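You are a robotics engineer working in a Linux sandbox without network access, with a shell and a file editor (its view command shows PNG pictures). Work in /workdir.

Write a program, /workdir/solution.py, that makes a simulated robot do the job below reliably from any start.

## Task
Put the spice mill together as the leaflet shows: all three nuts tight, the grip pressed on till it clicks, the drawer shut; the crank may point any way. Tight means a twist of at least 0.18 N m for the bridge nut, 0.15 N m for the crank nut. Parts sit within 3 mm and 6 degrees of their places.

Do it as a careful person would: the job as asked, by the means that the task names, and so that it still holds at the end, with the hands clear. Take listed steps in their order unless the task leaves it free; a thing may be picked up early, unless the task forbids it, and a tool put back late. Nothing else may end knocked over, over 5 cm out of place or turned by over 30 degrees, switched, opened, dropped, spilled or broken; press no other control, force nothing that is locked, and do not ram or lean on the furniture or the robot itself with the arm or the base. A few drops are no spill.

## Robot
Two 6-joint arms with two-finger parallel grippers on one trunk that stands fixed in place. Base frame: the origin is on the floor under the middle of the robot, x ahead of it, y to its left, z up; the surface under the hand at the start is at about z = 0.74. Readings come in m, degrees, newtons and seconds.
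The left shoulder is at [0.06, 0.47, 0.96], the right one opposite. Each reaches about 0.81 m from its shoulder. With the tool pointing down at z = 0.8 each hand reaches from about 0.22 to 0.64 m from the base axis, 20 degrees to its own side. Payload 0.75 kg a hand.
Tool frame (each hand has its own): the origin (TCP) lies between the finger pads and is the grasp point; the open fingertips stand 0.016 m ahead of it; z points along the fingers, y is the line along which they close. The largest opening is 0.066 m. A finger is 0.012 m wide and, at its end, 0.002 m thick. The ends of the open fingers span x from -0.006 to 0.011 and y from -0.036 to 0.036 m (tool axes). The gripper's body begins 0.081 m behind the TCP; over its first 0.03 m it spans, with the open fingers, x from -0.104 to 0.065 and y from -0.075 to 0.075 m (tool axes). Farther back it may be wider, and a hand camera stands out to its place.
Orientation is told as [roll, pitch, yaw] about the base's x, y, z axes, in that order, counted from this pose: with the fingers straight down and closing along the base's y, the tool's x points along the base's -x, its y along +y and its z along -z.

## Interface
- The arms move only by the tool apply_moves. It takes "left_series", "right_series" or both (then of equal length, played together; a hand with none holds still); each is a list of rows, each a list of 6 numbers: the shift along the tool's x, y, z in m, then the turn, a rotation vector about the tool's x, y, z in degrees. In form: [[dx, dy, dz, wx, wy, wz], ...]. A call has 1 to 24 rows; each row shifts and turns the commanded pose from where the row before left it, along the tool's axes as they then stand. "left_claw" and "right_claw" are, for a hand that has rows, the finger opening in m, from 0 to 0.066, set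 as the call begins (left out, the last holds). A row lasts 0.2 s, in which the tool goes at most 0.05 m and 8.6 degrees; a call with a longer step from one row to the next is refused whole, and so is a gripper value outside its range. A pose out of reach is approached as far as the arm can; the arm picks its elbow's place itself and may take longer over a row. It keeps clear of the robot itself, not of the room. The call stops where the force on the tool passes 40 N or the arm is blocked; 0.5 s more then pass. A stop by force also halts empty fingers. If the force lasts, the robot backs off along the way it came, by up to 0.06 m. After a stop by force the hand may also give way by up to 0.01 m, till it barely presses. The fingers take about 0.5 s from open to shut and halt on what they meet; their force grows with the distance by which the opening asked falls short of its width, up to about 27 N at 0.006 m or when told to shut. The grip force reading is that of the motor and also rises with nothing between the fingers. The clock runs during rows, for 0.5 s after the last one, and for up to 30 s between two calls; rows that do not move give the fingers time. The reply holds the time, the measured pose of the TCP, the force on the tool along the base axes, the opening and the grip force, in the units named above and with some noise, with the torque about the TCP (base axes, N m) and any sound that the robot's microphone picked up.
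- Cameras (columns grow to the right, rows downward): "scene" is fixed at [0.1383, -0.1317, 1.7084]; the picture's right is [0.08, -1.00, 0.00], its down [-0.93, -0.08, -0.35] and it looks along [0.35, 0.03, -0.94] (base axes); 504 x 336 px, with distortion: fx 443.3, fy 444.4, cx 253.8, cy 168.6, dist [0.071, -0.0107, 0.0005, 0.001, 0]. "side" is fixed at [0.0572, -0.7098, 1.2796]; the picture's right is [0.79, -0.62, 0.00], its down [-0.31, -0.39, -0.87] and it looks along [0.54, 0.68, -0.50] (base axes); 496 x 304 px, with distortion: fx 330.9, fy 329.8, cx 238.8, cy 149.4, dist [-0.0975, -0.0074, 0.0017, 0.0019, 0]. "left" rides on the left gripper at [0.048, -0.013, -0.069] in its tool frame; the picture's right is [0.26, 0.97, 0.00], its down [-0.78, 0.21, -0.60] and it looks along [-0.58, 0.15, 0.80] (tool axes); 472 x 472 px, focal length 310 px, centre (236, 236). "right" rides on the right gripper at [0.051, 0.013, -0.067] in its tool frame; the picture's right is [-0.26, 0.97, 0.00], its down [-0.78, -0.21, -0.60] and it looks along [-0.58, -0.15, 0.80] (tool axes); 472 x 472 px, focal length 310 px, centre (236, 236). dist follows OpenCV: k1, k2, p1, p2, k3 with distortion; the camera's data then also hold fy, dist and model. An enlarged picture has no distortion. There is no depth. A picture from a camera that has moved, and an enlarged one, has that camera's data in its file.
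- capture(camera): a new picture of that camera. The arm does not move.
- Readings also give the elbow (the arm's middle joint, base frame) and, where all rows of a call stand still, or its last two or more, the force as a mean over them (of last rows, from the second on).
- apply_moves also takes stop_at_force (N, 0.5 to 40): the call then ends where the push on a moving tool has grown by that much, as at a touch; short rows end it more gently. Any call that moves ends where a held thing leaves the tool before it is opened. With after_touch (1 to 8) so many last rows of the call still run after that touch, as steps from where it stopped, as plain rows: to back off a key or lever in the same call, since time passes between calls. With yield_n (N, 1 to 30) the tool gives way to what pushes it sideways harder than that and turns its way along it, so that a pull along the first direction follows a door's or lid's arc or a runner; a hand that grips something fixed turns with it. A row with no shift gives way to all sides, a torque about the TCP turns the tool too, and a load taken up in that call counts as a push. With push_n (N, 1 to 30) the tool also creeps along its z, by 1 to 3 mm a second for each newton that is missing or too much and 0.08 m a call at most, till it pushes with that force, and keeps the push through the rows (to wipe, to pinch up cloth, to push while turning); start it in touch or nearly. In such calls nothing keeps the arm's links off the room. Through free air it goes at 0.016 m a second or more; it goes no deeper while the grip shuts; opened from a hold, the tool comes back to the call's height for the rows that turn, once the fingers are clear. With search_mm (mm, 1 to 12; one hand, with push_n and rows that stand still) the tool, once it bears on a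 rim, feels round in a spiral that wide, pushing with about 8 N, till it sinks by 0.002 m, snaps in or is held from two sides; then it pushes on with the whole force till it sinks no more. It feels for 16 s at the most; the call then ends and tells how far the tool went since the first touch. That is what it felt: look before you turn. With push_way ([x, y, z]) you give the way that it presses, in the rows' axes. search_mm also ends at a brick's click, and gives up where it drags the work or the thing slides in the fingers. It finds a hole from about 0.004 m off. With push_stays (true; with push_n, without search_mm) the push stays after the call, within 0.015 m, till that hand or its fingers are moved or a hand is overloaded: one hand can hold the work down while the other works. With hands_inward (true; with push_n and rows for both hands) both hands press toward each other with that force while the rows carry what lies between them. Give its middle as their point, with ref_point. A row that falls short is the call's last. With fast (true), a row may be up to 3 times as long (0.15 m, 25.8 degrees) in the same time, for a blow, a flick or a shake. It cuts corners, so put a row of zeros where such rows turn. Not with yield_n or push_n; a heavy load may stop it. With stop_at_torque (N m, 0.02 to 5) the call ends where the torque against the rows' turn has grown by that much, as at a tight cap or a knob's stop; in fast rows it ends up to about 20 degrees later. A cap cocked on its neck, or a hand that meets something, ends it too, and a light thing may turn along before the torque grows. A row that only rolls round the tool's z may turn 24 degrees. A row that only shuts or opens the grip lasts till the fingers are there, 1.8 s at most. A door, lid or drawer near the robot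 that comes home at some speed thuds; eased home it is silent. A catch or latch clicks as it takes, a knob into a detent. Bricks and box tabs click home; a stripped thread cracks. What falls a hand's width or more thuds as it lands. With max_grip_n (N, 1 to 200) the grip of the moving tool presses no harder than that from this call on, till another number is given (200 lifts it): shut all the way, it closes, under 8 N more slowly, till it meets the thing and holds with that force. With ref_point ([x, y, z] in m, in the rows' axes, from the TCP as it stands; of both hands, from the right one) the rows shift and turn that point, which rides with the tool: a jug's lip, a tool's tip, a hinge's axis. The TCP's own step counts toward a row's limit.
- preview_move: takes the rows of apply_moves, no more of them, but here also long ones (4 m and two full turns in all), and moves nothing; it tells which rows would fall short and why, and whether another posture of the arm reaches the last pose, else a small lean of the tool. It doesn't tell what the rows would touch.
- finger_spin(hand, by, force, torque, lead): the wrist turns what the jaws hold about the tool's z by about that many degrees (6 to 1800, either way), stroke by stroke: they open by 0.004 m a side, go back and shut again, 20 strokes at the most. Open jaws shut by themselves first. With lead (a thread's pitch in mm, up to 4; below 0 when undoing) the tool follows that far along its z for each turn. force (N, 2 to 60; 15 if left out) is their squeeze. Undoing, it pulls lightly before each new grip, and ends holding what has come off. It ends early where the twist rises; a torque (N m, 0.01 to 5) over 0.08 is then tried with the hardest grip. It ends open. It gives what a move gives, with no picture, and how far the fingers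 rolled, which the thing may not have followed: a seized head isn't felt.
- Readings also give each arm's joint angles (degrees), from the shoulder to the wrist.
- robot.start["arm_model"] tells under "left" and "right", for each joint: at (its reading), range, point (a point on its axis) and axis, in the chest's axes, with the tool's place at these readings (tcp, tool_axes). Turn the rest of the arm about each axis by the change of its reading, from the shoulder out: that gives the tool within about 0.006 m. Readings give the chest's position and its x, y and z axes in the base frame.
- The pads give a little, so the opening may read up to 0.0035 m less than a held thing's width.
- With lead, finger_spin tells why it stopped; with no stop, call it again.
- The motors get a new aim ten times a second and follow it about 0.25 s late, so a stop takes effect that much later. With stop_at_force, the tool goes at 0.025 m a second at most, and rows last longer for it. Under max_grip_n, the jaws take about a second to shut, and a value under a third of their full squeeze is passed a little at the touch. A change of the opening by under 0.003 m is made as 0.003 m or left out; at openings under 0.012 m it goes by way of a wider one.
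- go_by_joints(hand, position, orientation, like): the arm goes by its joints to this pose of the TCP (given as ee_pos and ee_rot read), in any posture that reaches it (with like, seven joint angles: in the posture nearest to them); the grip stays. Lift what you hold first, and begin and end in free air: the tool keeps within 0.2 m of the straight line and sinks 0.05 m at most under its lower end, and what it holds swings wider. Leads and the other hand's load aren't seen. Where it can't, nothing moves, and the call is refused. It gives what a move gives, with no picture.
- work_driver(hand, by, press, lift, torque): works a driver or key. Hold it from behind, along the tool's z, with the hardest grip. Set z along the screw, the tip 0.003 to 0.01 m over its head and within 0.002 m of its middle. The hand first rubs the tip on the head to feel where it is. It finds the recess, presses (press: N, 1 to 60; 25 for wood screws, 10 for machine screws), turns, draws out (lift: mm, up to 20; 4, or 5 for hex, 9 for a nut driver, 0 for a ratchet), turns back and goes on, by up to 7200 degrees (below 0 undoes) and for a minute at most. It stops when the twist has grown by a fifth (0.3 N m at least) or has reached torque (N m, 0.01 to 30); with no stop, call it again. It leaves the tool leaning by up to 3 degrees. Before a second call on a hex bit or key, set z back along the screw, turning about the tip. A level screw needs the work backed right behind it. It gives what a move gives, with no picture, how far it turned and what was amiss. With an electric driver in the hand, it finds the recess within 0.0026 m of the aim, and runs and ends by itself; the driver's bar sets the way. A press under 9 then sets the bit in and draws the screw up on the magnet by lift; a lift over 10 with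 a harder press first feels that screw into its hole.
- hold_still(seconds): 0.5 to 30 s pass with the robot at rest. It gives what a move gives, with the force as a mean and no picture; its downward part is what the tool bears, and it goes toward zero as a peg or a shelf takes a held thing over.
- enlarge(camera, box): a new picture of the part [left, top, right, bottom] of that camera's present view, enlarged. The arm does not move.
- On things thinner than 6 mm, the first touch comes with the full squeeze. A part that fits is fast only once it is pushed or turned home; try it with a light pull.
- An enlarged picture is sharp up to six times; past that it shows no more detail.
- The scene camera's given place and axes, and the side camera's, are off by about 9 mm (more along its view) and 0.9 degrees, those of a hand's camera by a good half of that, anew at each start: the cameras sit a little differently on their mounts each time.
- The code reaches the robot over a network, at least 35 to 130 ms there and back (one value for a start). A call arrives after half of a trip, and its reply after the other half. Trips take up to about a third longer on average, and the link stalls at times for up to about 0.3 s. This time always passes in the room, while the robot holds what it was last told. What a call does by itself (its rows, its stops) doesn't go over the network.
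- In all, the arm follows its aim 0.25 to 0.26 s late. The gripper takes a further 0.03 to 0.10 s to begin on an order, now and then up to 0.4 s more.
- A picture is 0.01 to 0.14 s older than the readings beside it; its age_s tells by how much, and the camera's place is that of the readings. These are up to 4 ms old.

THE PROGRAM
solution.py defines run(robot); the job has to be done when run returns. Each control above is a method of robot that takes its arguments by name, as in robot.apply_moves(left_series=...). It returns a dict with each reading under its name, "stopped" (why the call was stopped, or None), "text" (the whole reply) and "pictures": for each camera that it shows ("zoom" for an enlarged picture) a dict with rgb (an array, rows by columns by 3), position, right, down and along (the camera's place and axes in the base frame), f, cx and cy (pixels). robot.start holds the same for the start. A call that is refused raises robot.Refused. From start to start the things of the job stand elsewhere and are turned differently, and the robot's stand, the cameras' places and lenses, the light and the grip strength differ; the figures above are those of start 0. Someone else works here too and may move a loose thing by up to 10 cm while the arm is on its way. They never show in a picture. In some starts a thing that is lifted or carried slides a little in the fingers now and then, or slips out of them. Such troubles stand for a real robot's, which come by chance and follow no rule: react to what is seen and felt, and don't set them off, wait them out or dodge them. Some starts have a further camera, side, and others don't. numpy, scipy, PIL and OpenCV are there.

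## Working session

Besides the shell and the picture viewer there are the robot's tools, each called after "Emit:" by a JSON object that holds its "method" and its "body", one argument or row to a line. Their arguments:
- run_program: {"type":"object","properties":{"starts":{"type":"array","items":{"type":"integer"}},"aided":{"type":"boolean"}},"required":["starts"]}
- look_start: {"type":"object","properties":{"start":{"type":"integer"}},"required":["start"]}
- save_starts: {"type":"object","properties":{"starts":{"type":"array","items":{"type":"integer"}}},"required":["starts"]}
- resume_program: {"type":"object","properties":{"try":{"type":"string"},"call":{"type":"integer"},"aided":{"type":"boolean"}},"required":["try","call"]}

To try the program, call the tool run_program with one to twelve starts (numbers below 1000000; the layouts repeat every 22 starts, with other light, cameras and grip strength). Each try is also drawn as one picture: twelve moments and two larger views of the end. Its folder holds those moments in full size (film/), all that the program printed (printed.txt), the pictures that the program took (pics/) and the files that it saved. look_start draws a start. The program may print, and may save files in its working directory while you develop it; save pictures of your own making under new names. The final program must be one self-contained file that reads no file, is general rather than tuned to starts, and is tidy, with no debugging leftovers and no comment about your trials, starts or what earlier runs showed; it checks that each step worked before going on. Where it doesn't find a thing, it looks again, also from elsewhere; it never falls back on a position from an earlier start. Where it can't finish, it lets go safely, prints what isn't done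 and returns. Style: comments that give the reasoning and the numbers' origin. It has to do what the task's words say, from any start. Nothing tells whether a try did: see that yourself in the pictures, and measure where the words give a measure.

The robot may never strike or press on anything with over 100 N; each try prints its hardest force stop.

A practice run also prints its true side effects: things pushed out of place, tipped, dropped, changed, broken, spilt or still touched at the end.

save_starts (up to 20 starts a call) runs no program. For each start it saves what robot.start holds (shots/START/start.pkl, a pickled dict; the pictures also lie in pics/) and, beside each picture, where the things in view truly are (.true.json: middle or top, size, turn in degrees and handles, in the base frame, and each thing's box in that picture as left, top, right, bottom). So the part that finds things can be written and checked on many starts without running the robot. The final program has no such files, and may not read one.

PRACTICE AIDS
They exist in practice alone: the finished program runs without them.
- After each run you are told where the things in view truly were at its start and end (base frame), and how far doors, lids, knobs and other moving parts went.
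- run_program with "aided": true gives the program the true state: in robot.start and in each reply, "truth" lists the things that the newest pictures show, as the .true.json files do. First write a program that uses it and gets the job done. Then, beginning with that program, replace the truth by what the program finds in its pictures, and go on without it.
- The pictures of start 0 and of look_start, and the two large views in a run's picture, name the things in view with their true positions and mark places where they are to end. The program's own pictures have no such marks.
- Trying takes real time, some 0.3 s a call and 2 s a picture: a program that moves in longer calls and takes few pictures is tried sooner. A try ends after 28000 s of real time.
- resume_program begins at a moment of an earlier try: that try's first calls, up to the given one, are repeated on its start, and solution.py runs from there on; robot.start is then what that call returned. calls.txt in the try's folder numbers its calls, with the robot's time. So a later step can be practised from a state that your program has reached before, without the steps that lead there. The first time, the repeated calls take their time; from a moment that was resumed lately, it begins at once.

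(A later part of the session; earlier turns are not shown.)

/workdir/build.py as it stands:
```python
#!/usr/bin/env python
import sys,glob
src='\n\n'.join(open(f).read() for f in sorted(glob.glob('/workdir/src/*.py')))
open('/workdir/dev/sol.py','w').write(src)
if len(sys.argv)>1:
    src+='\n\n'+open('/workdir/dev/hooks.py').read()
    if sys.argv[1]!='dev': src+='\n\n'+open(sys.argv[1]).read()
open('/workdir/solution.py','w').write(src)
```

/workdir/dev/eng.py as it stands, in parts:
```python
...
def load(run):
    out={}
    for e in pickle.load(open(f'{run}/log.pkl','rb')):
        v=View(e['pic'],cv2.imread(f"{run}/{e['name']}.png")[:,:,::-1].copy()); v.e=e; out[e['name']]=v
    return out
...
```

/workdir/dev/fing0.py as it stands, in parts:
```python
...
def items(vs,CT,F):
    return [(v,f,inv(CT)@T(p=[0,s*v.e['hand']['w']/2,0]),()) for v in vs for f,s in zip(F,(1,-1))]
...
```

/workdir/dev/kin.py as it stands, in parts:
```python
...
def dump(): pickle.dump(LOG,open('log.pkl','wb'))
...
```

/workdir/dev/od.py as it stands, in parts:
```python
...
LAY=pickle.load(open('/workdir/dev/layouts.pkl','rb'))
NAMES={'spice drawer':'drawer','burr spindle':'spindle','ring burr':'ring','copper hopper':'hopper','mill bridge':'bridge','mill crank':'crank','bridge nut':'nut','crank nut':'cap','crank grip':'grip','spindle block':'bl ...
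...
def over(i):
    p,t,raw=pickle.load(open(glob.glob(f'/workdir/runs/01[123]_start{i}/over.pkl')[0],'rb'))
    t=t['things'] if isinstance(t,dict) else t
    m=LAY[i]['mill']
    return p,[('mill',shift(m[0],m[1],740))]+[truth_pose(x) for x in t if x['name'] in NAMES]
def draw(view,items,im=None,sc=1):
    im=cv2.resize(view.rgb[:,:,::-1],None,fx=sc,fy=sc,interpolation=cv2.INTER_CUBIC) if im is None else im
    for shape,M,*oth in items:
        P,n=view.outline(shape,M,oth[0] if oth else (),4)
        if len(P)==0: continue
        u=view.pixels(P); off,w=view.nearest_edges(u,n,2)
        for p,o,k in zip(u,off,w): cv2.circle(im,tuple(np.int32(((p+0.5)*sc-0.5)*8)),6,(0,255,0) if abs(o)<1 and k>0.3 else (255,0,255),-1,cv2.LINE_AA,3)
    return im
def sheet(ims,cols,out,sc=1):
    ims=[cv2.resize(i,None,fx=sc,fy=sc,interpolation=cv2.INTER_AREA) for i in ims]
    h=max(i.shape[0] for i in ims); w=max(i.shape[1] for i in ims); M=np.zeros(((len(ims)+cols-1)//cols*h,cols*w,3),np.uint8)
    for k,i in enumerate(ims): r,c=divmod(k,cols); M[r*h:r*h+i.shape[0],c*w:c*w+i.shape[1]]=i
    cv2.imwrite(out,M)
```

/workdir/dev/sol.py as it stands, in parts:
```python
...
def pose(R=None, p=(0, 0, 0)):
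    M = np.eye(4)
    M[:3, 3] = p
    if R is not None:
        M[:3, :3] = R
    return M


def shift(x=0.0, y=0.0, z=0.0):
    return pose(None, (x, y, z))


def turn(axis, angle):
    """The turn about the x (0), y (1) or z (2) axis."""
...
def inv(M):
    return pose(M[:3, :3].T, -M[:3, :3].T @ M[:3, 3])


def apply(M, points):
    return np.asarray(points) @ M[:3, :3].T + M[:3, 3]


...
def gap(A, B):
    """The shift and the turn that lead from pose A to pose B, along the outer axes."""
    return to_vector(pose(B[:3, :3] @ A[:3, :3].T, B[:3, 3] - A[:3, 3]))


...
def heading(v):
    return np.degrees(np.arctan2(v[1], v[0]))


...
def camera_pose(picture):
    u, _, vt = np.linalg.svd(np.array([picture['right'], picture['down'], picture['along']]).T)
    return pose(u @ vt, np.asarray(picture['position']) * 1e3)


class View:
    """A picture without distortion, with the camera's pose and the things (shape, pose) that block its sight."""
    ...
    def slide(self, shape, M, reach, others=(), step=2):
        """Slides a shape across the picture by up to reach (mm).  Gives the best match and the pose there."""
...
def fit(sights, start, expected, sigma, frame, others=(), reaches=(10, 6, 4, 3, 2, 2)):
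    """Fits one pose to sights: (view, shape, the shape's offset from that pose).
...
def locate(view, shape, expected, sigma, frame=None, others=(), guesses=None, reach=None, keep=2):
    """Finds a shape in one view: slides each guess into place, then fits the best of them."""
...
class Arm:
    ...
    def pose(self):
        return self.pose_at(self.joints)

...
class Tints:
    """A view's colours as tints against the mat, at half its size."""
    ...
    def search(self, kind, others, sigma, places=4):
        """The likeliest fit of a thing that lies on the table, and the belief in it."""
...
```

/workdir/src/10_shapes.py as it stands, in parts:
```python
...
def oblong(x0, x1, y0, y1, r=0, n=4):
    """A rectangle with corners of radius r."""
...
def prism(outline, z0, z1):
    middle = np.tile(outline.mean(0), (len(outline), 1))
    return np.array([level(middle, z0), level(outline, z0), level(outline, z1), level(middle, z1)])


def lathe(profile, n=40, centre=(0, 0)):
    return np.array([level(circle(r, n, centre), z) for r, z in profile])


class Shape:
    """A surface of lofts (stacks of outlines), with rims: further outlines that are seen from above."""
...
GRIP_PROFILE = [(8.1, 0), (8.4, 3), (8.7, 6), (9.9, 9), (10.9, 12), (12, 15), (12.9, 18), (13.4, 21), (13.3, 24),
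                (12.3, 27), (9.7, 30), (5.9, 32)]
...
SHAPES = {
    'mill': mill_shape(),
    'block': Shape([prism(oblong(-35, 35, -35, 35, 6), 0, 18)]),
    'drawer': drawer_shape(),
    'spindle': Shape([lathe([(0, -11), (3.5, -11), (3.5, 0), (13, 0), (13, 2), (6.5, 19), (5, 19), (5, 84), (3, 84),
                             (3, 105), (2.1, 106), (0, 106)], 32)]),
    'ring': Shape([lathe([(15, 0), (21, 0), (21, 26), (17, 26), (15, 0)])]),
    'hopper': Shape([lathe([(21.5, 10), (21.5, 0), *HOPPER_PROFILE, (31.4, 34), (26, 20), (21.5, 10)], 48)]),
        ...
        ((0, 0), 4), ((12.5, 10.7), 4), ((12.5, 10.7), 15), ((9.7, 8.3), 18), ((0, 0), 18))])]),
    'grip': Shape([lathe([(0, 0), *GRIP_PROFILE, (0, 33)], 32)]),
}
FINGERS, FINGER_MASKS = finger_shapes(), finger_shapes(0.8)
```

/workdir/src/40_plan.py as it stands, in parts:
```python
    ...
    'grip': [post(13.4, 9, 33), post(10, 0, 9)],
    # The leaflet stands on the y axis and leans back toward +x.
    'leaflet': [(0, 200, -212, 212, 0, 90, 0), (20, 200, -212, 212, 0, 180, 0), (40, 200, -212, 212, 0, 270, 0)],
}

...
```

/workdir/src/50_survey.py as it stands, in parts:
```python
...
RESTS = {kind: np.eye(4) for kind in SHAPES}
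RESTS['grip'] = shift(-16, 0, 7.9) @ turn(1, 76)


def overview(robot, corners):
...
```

View /workdir/pics/m.png

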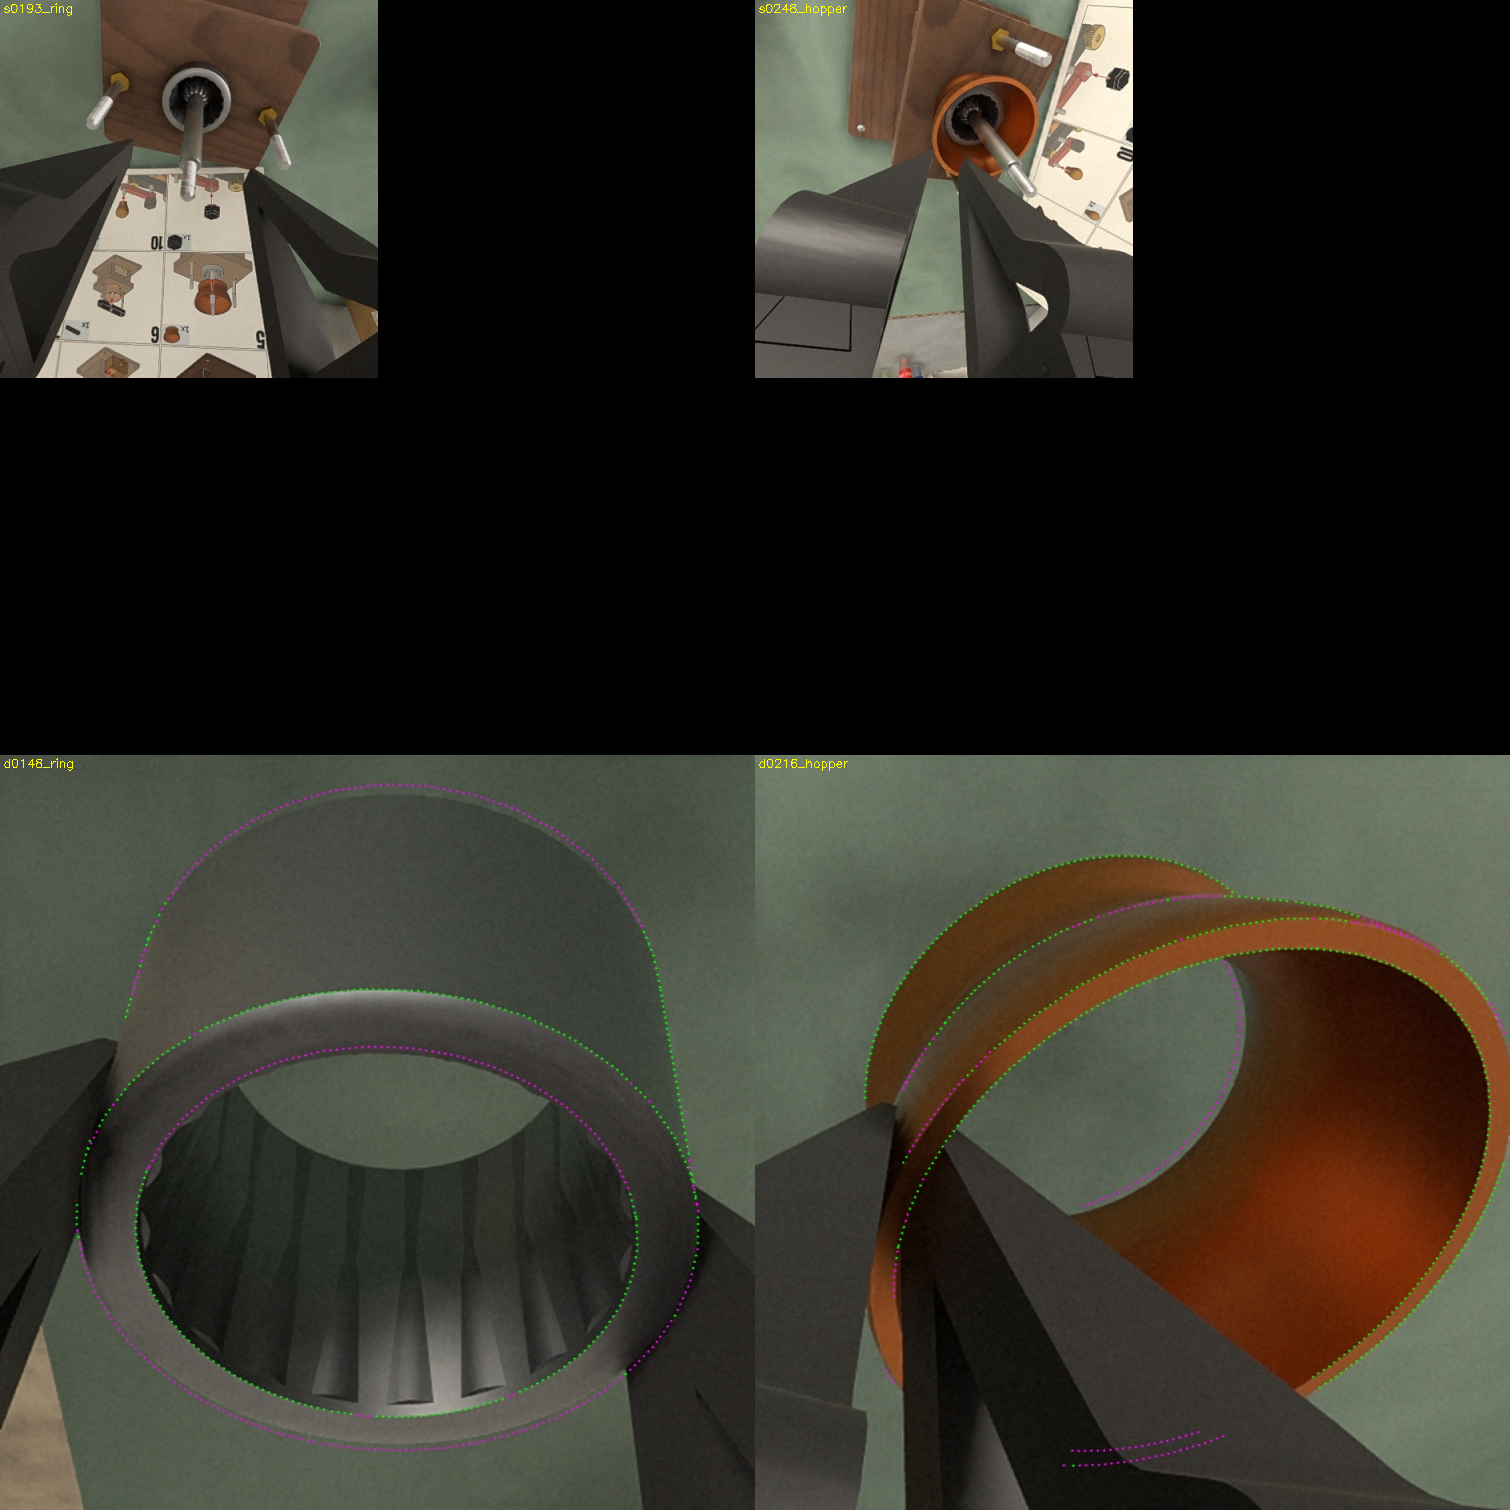

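```bash
cd /workdir/dev; cat > lf0.py <<'E'
from od import *
import json
ims=[]
for i in range(20):
    p,t,raw=pickle.load(open(glob.glob(f'/workdir/runs/01[123]_start{i}/over.pkl')[0],'rb')); t=t['things'] if isinstance(t,dict) else t
    m=np.array(LAY[i]['mill'][:2]); L=[x for x in t if x['name']=='leaflet']
    for f in glob.glob(f'/workdir/shots/{i}/pics/*.true.json'):
        j=json.load(open(f)); j=j['things'] if isinstance(j,dict) else j; L+=[x for x in j if x['name']=='leaflet']
    oth=sorted({(x['name'],tuple((np.array(x['centre'][:2])*1e3-m).round())) for x in t if x['name'] not in NAMES and x['name']!='leaflet'})
    print(i,m.round(),[(np.array(x['centre'])*1e3-[*m,740],x['size'],x['yaw'],x['tilt'],x['foot_top_z']) for x in L[:1]],len(oth))
    ims.append(p['rgb'][:,:,::-1])
sheet([ims[i] for i in (0,1,4,6,14,17)],3,'/workdir/pics/m.png',0.42)
E
python lf0.py
```

```text
0 [ 485. -120.] [] 6
1 [483.  29.] [(array([242.59, -85.35, 133.  ]), [0.42, 0.193, 0.265], -87.0, 0, [0.74, 1.005])] 6
2 [585. -70.] [] 4
3 [ 585. -122.] [] 4
4 [585. -19.] [] 4
5 [538.  29.] [] 6
6 [436.  28.] [(array([ 265.36, -103.88,  133.  ]), [0.42, 0.193, 0.265], -96.0, 0, [0.74, 1.005])] 6
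7 [536.  27.] [] 6
8 [586. -19.] [] 4
9 [537.  80.] [] 5
10 [586. -20.] [] 4
11 [537. -69.] [(array([ 226.07, -110.02,  133.  ]), [0.42, 0.193, 0.265], -91.0, 0, [0.74, 1.005])] 6
12 [534.  29.] [] 6
13 [ 537. -123.] [] 6
14 [485.  79.] [] 5
15 [587. -20.] [] 1
16 [532.  31.] [] 6
17 [488.  78.] [] 6
18 [583. -16.] [] 4
19 [438.  31.] [(array([271.11, -39.68, 133.  ]), [0.42, 0.193, 0.265], -88.0, 0, [0.74, 1.005])] 6
```

View /workdir/pics/m.png

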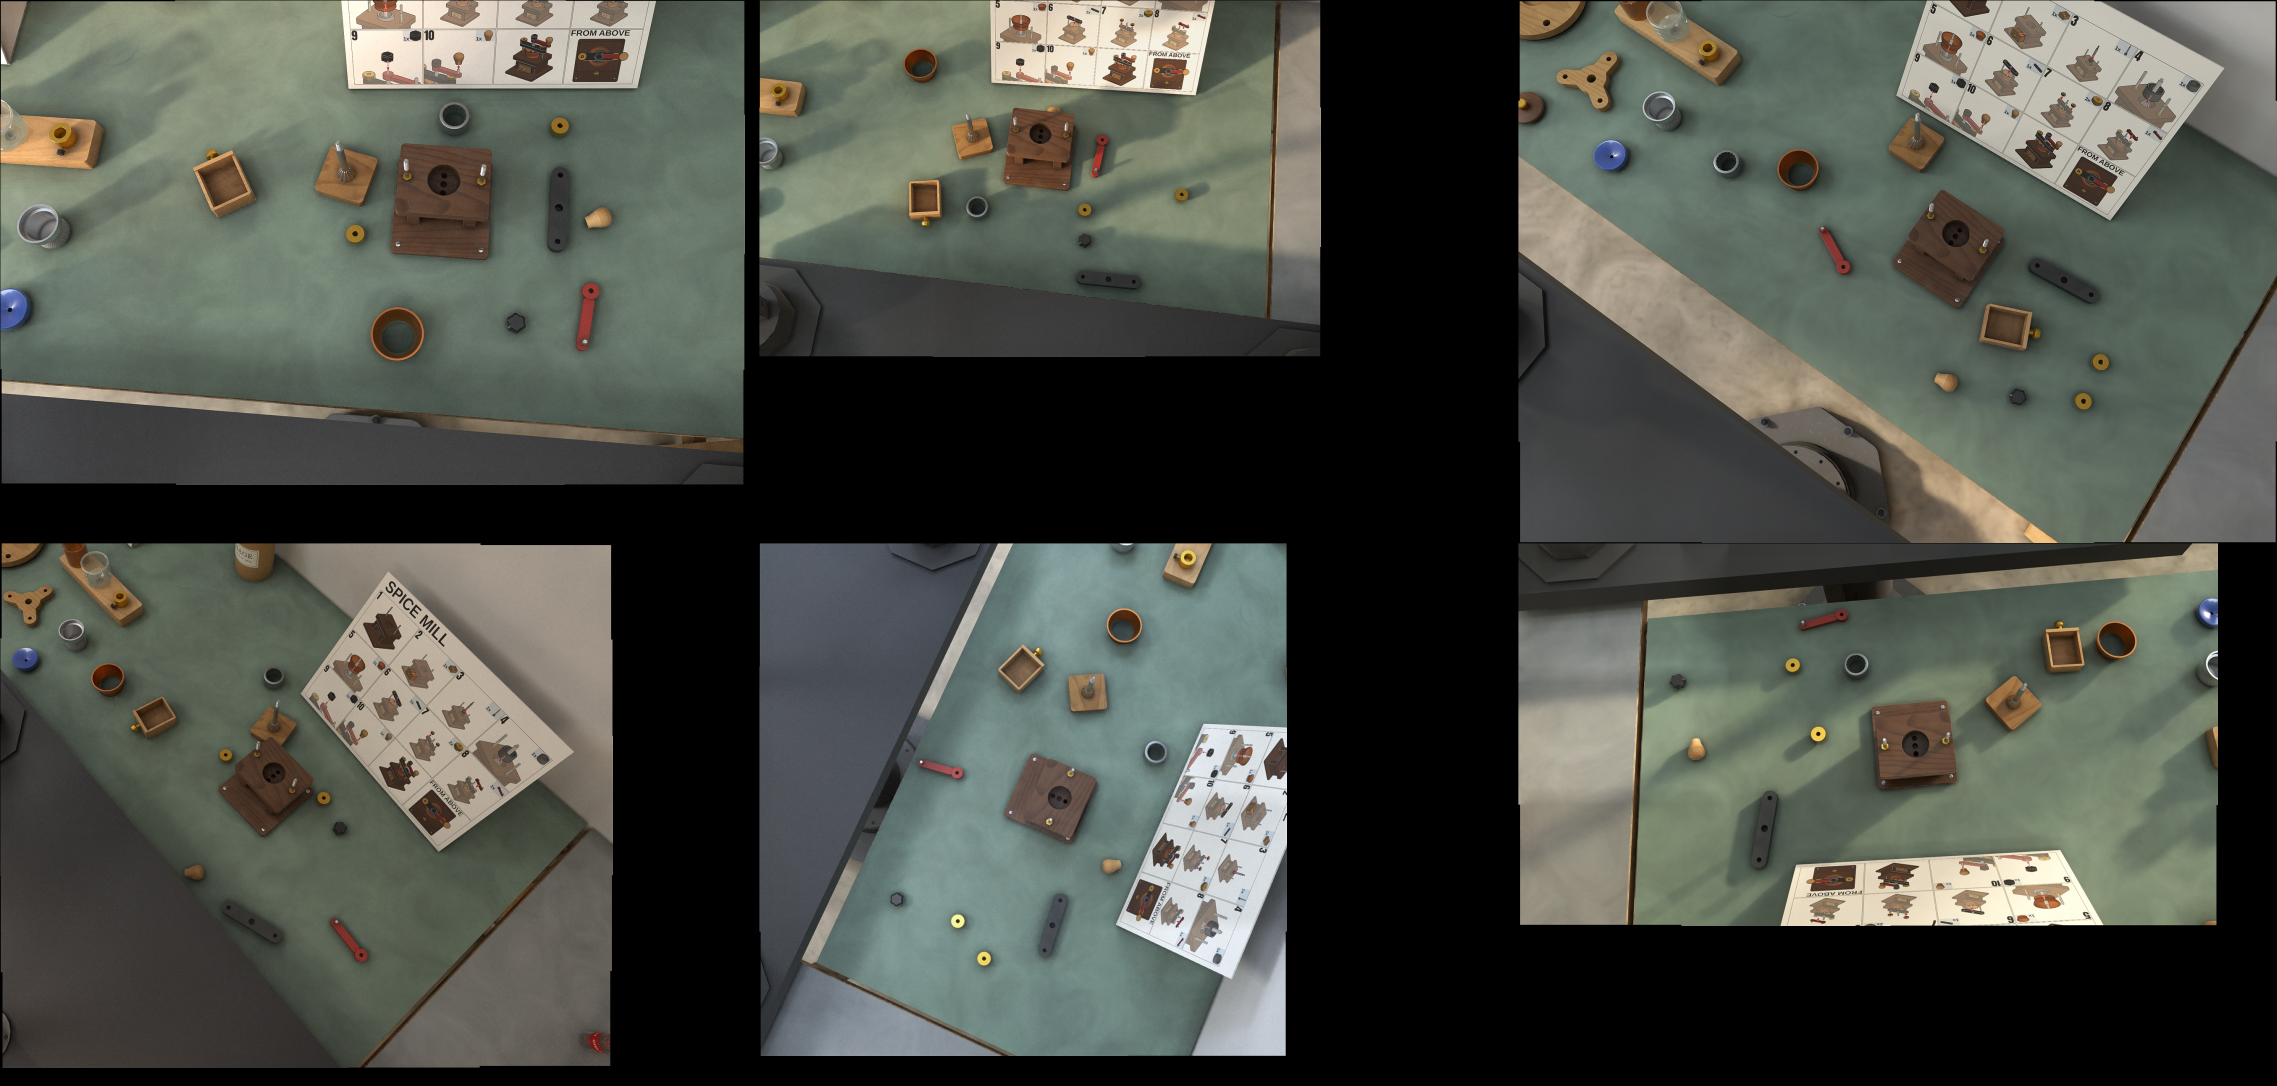

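```bash
cd /workdir/dev; cat > lf1.py <<'E'
from od import *
def leaf(D,H=265,W=210): return Shape([apply(turn(1,np.degrees(np.arctan2(D,H))),prism(oblong(0,1,-W,W),0,np.hypot(D,H)))])
TR={1:(242.6,-85.4,3),6:(265.4,-103.9,-6),11:(226,-110,-1),19:(271,-39.7,2)}
ims=[]
for i,(x,y,a) in TR.items():
    p,th=over(i); v=View(p,shift(z=-740)@camera_pose(p)); b,f=Tints(v,(250,750,-350,350)).search('mill',[],(8,8,8,.5,.5,6)); v.camera=inv(f.pose)@v.camera
    M=shift(x,y)@turn(2,a)@shift(-96.5); best=None
    for D in (80,100,120,140,160,190):
        S=leaf(D); r=locate(v,S,M,(10,10,3,.5,.5,2)); print(i,D,round(r.score,2),r.count,gap(M,r.pose))
        if best is None or r.score>best[0]: best=r.score,S,r.pose
    ims.append(draw(v,[best[1:]]))
sheet(ims,2,'/workdir/pics/m.png',0.5)
E
python lf1.py
```

```text
1 80 0.63 186 [ 0.11 -1.08 -1.04  0.19  0.05  0.36]
1 100 0.69 185 [ 0.03 -0.57 -0.96  0.29  0.09  0.41]
1 120 0.77 185 [-0.14  0.03 -0.69  0.02  0.16  0.27]
1 140 0.95 186 [-2.39 -0.59  3.62 -0.35  0.22  0.08]
1 160 1.0 187 [-5.44 -0.35  9.36  0.23 -0.37  0.36]
1 190 0.8 186 [ 0.57  2.01 -2.25 -0.63 -0.15 -0.07]
6 80 0.38 464 [ 1.67 -4.54 -0.84 -0.63 -0.24  0.19]
6 100 0.48 541 [14.15 -5.97  2.24 -1.25  0.38 -1.83]
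6 120 0.74 487 [26.04 -7.31  5.16 -0.38  0.24  0.28]
6 140 0.82 496 [ 5.97 -4.89  5.55 -0.12  0.24  0.55]
6 160 0.76 500 [-1.15 -4.18 -2.37 -0.38 -2.29  0.53]
6 190 0.65 513 [-34.67  -0.45  -4.45   0.08  -0.1    0.65]
11 80 0.69 175 [ 3.08 -0.53 -1.59  0.42  0.05  0.35]
11 100 0.84 177 [2.23 0.59 0.3  1.07 0.15 0.65]
11 120 0.86 177 [2.04 0.88 0.72 0.73 0.13 0.49]
11 140 0.94 176 [-0.01  0.63  5.14  0.17  0.15  0.23]
11 160 1.0 179 [-1.87  0.54  9.15 -0.22 -0.13  0.05]
11 190 0.85 179 [ 3.44  2.56 -2.27 -0.43 -0.14 -0.03]
19 80 0.5 313 [3.51 0.01 1.2  0.55 0.36 0.74]
19 100 0.58 287 [ 4.62  0.17 -1.18  0.47 -0.45  0.69]
19 120 0.77 251 [3.8  0.12 0.57 0.26 0.22 0.6 ]
19 140 0.89 222 [ 2.9  -0.02  2.45  0.07  0.08  0.51]
19 160 1.0 202 [ 0.19 -0.33  8.18 -0.09 -0.31  0.42]
19 190 0.82 203 [ 4.91  0.44 -1.8  -0.36 -0.    0.31]
```

```bash
cd /workdir; python - <<'E'
import re
s=open('src/10_shapes.py').read()
s=s.replace("""    'grip': Shape([lathe([(0, 0), *GRIP_PROFILE, (0, 33)], 32)]),
""","""    'grip': Shape([lathe([(0, 0), *GRIP_PROFILE, (0, 33)], 32)]),
    'leaflet': Shape([prism(oblong(0, 1, -210, 210), 4, 304)]),
""")
s=s.replace("(3, 105), (2.1, 106), (0, 106)]","(3, 104.6), (2.1, 105.5), (0, 105.5)]")
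s=s.replace("lathe([(15, 0), (21, 0), (21, 26), (17, 26), (15, 0)])","lathe([(15, 0), (19.8, 0), (21, 1.5), (21, 26), (16.8, 26), (14, 8), (15, 0)])")
open('src/10_shapes.py','w').write(s)
s=open('src/40_plan.py').read()
s=s.replace("""    # The leaflet stands on the y axis and leans back toward +x.
    'leaflet': [(0, 200, -212, 212, 0, 90, 0), (20, 200, -212, 212, 0, 180, 0), (40, 200, -212, 212, 0, 270, 0)],
""","""    'leaflet': [(-3, 100, -213, 213, 0, 307, 0)],
""")
open('src/40_plan.py','w').write(s)
s=open('src/50_survey.py').read()
s=s.replace("""RESTS['grip'] = shift(-16, 0, 7.9) @ turn(1, 76)
""","""RESTS['grip'] = shift(-16, 0, 7.9) @ turn(1, 76)
RESTS['leaflet'] = turn(1, 30)
""")
open('src/50_survey.py','w').write(s)
E
./build.py dev; cd dev; cat > lf2.py <<'E'
from od import *
out={}
for i in range(20):
    p,th=over(i); v=View(p,shift(z=-740)@camera_pose(p)); b,f=Tints(v,(250,750,-350,350)).search('mill',[],(8,8,8,.5,.5,6)); v.camera=inv(f.pose)@v.camera
    t0=time.time(); S=SHAPES['leaflet']; oth=[(SHAPES['mill'],np.eye(4))]
    slid=sorted((v.slide(S,shift(150,y)@turn(2,a)@RESTS['leaflet'],70,(),4) for a in range(-24,25,2) for y in (-100,0,100)),key=lambda s:-s[0])
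    fits=[]
    for _,M in slid[:5]:
        ray=M[:3,3]-v.camera[:3,3]; M=shift(*-ray*M[2,3]/ray[2])@M
        fits.append(fit([(v,S,np.eye(4))],M,M,(30,30,3,.5,1,5),pose(None,M[:3,3]),oth,(24,16,10,6,4,3,2)))
    r=max(fits,key=lambda f:f.score); out[i]=r.pose
    print(i,[round(f.score,2) for f in fits],r.count,r.pose[:3,3],round(heading(r.pose[:2,0]),1),round(time.time()-t0,1))
pickle.dump(out,open('leaf.pkl','wb'))
E
python lf2.py
```

```text
0 [1.0, 1.0, 1.0, 1.0, 1.0] 232 [171.48 -60.23   3.64] 4.3 0.6
1 [1.0, 1.0, 1.0, 1.0, 1.0] 186 [139.56 -90.87   4.46] 3.4 0.3
2 [1.0, 1.0, 1.0, 1.0, 1.0] 258 [146.54  41.61   5.71] -1.2 0.4
3 [1.0, 1.0, 1.0, 1.0, 1.0] 222 [138.69  65.95   3.81] -6.0 1.2
4 [1.0, 1.0, 1.0, 1.0, 0.66] 390 [172.06  20.75   4.99] 2.1 0.6
5 [0.96, 0.96, 0.96, 0.96, 0.58] 558 [133.46 106.81   4.62] -1.5 0.7
6 [0.99, 0.99, 0.99, 0.99, 0.6] 499 [164.34 -97.55   5.98] -5.8 0.5
7 [0.95, 0.95, 0.95, 0.95, 0.95] 533 [166.42  45.93   8.26] 3.0 0.5
8 [1.0, 1.0, 1.0, 1.0, 1.0] 417 [181.6   76.18   6.45] -0.8 0.5
9 [0.88, 0.88, 0.88, 0.88, 0.88] 233 [ 144.52 -105.51    5.18] 15.9 0.3
10 [0.98, 0.97, 0.98, 0.97, 0.97] 395 [131.58  82.18   5.11] -3.8 0.4
11 [1.0, 1.0, 1.0, 1.0, 1.0] 179 [ 126.03 -107.79    4.86] -1.0 0.3
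12 [1.0, 1.0, 1.0, 1.0, 1.0] 191 [171.18 -12.57   3.85] 5.2 0.3
13 [1.0, 1.0, 1.0, 1.0, 1.0] 213 [145.47 110.93   4.23] 0.4 0.4
14 [0.82, 0.82, 0.82, 0.81, 0.74] 338 [191.85  43.13   5.34] -0.6 0.6
15 [1.0, 1.0, 1.0, 1.0, 1.0] 251 [143.64 101.37   3.95] 14.5 0.5
16 [0.89, 0.89, 0.9, 0.61, 0.9] 466 [183.32 -26.65   5.11] -1.0 0.7
17 [1.0, 1.0, 1.0, 0.63, 0.6] 209 [167.33   5.52   3.52] -2.0 0.3
18 [1.0, 1.0, 1.0, 1.0, 1.0] 212 [164.6   81.7    4.83] 7.3 0.3
19 [0.99, 0.99, 0.99, 0.99, 0.99] 208 [172.71 -43.4    4.81] 2.4 0.3
```

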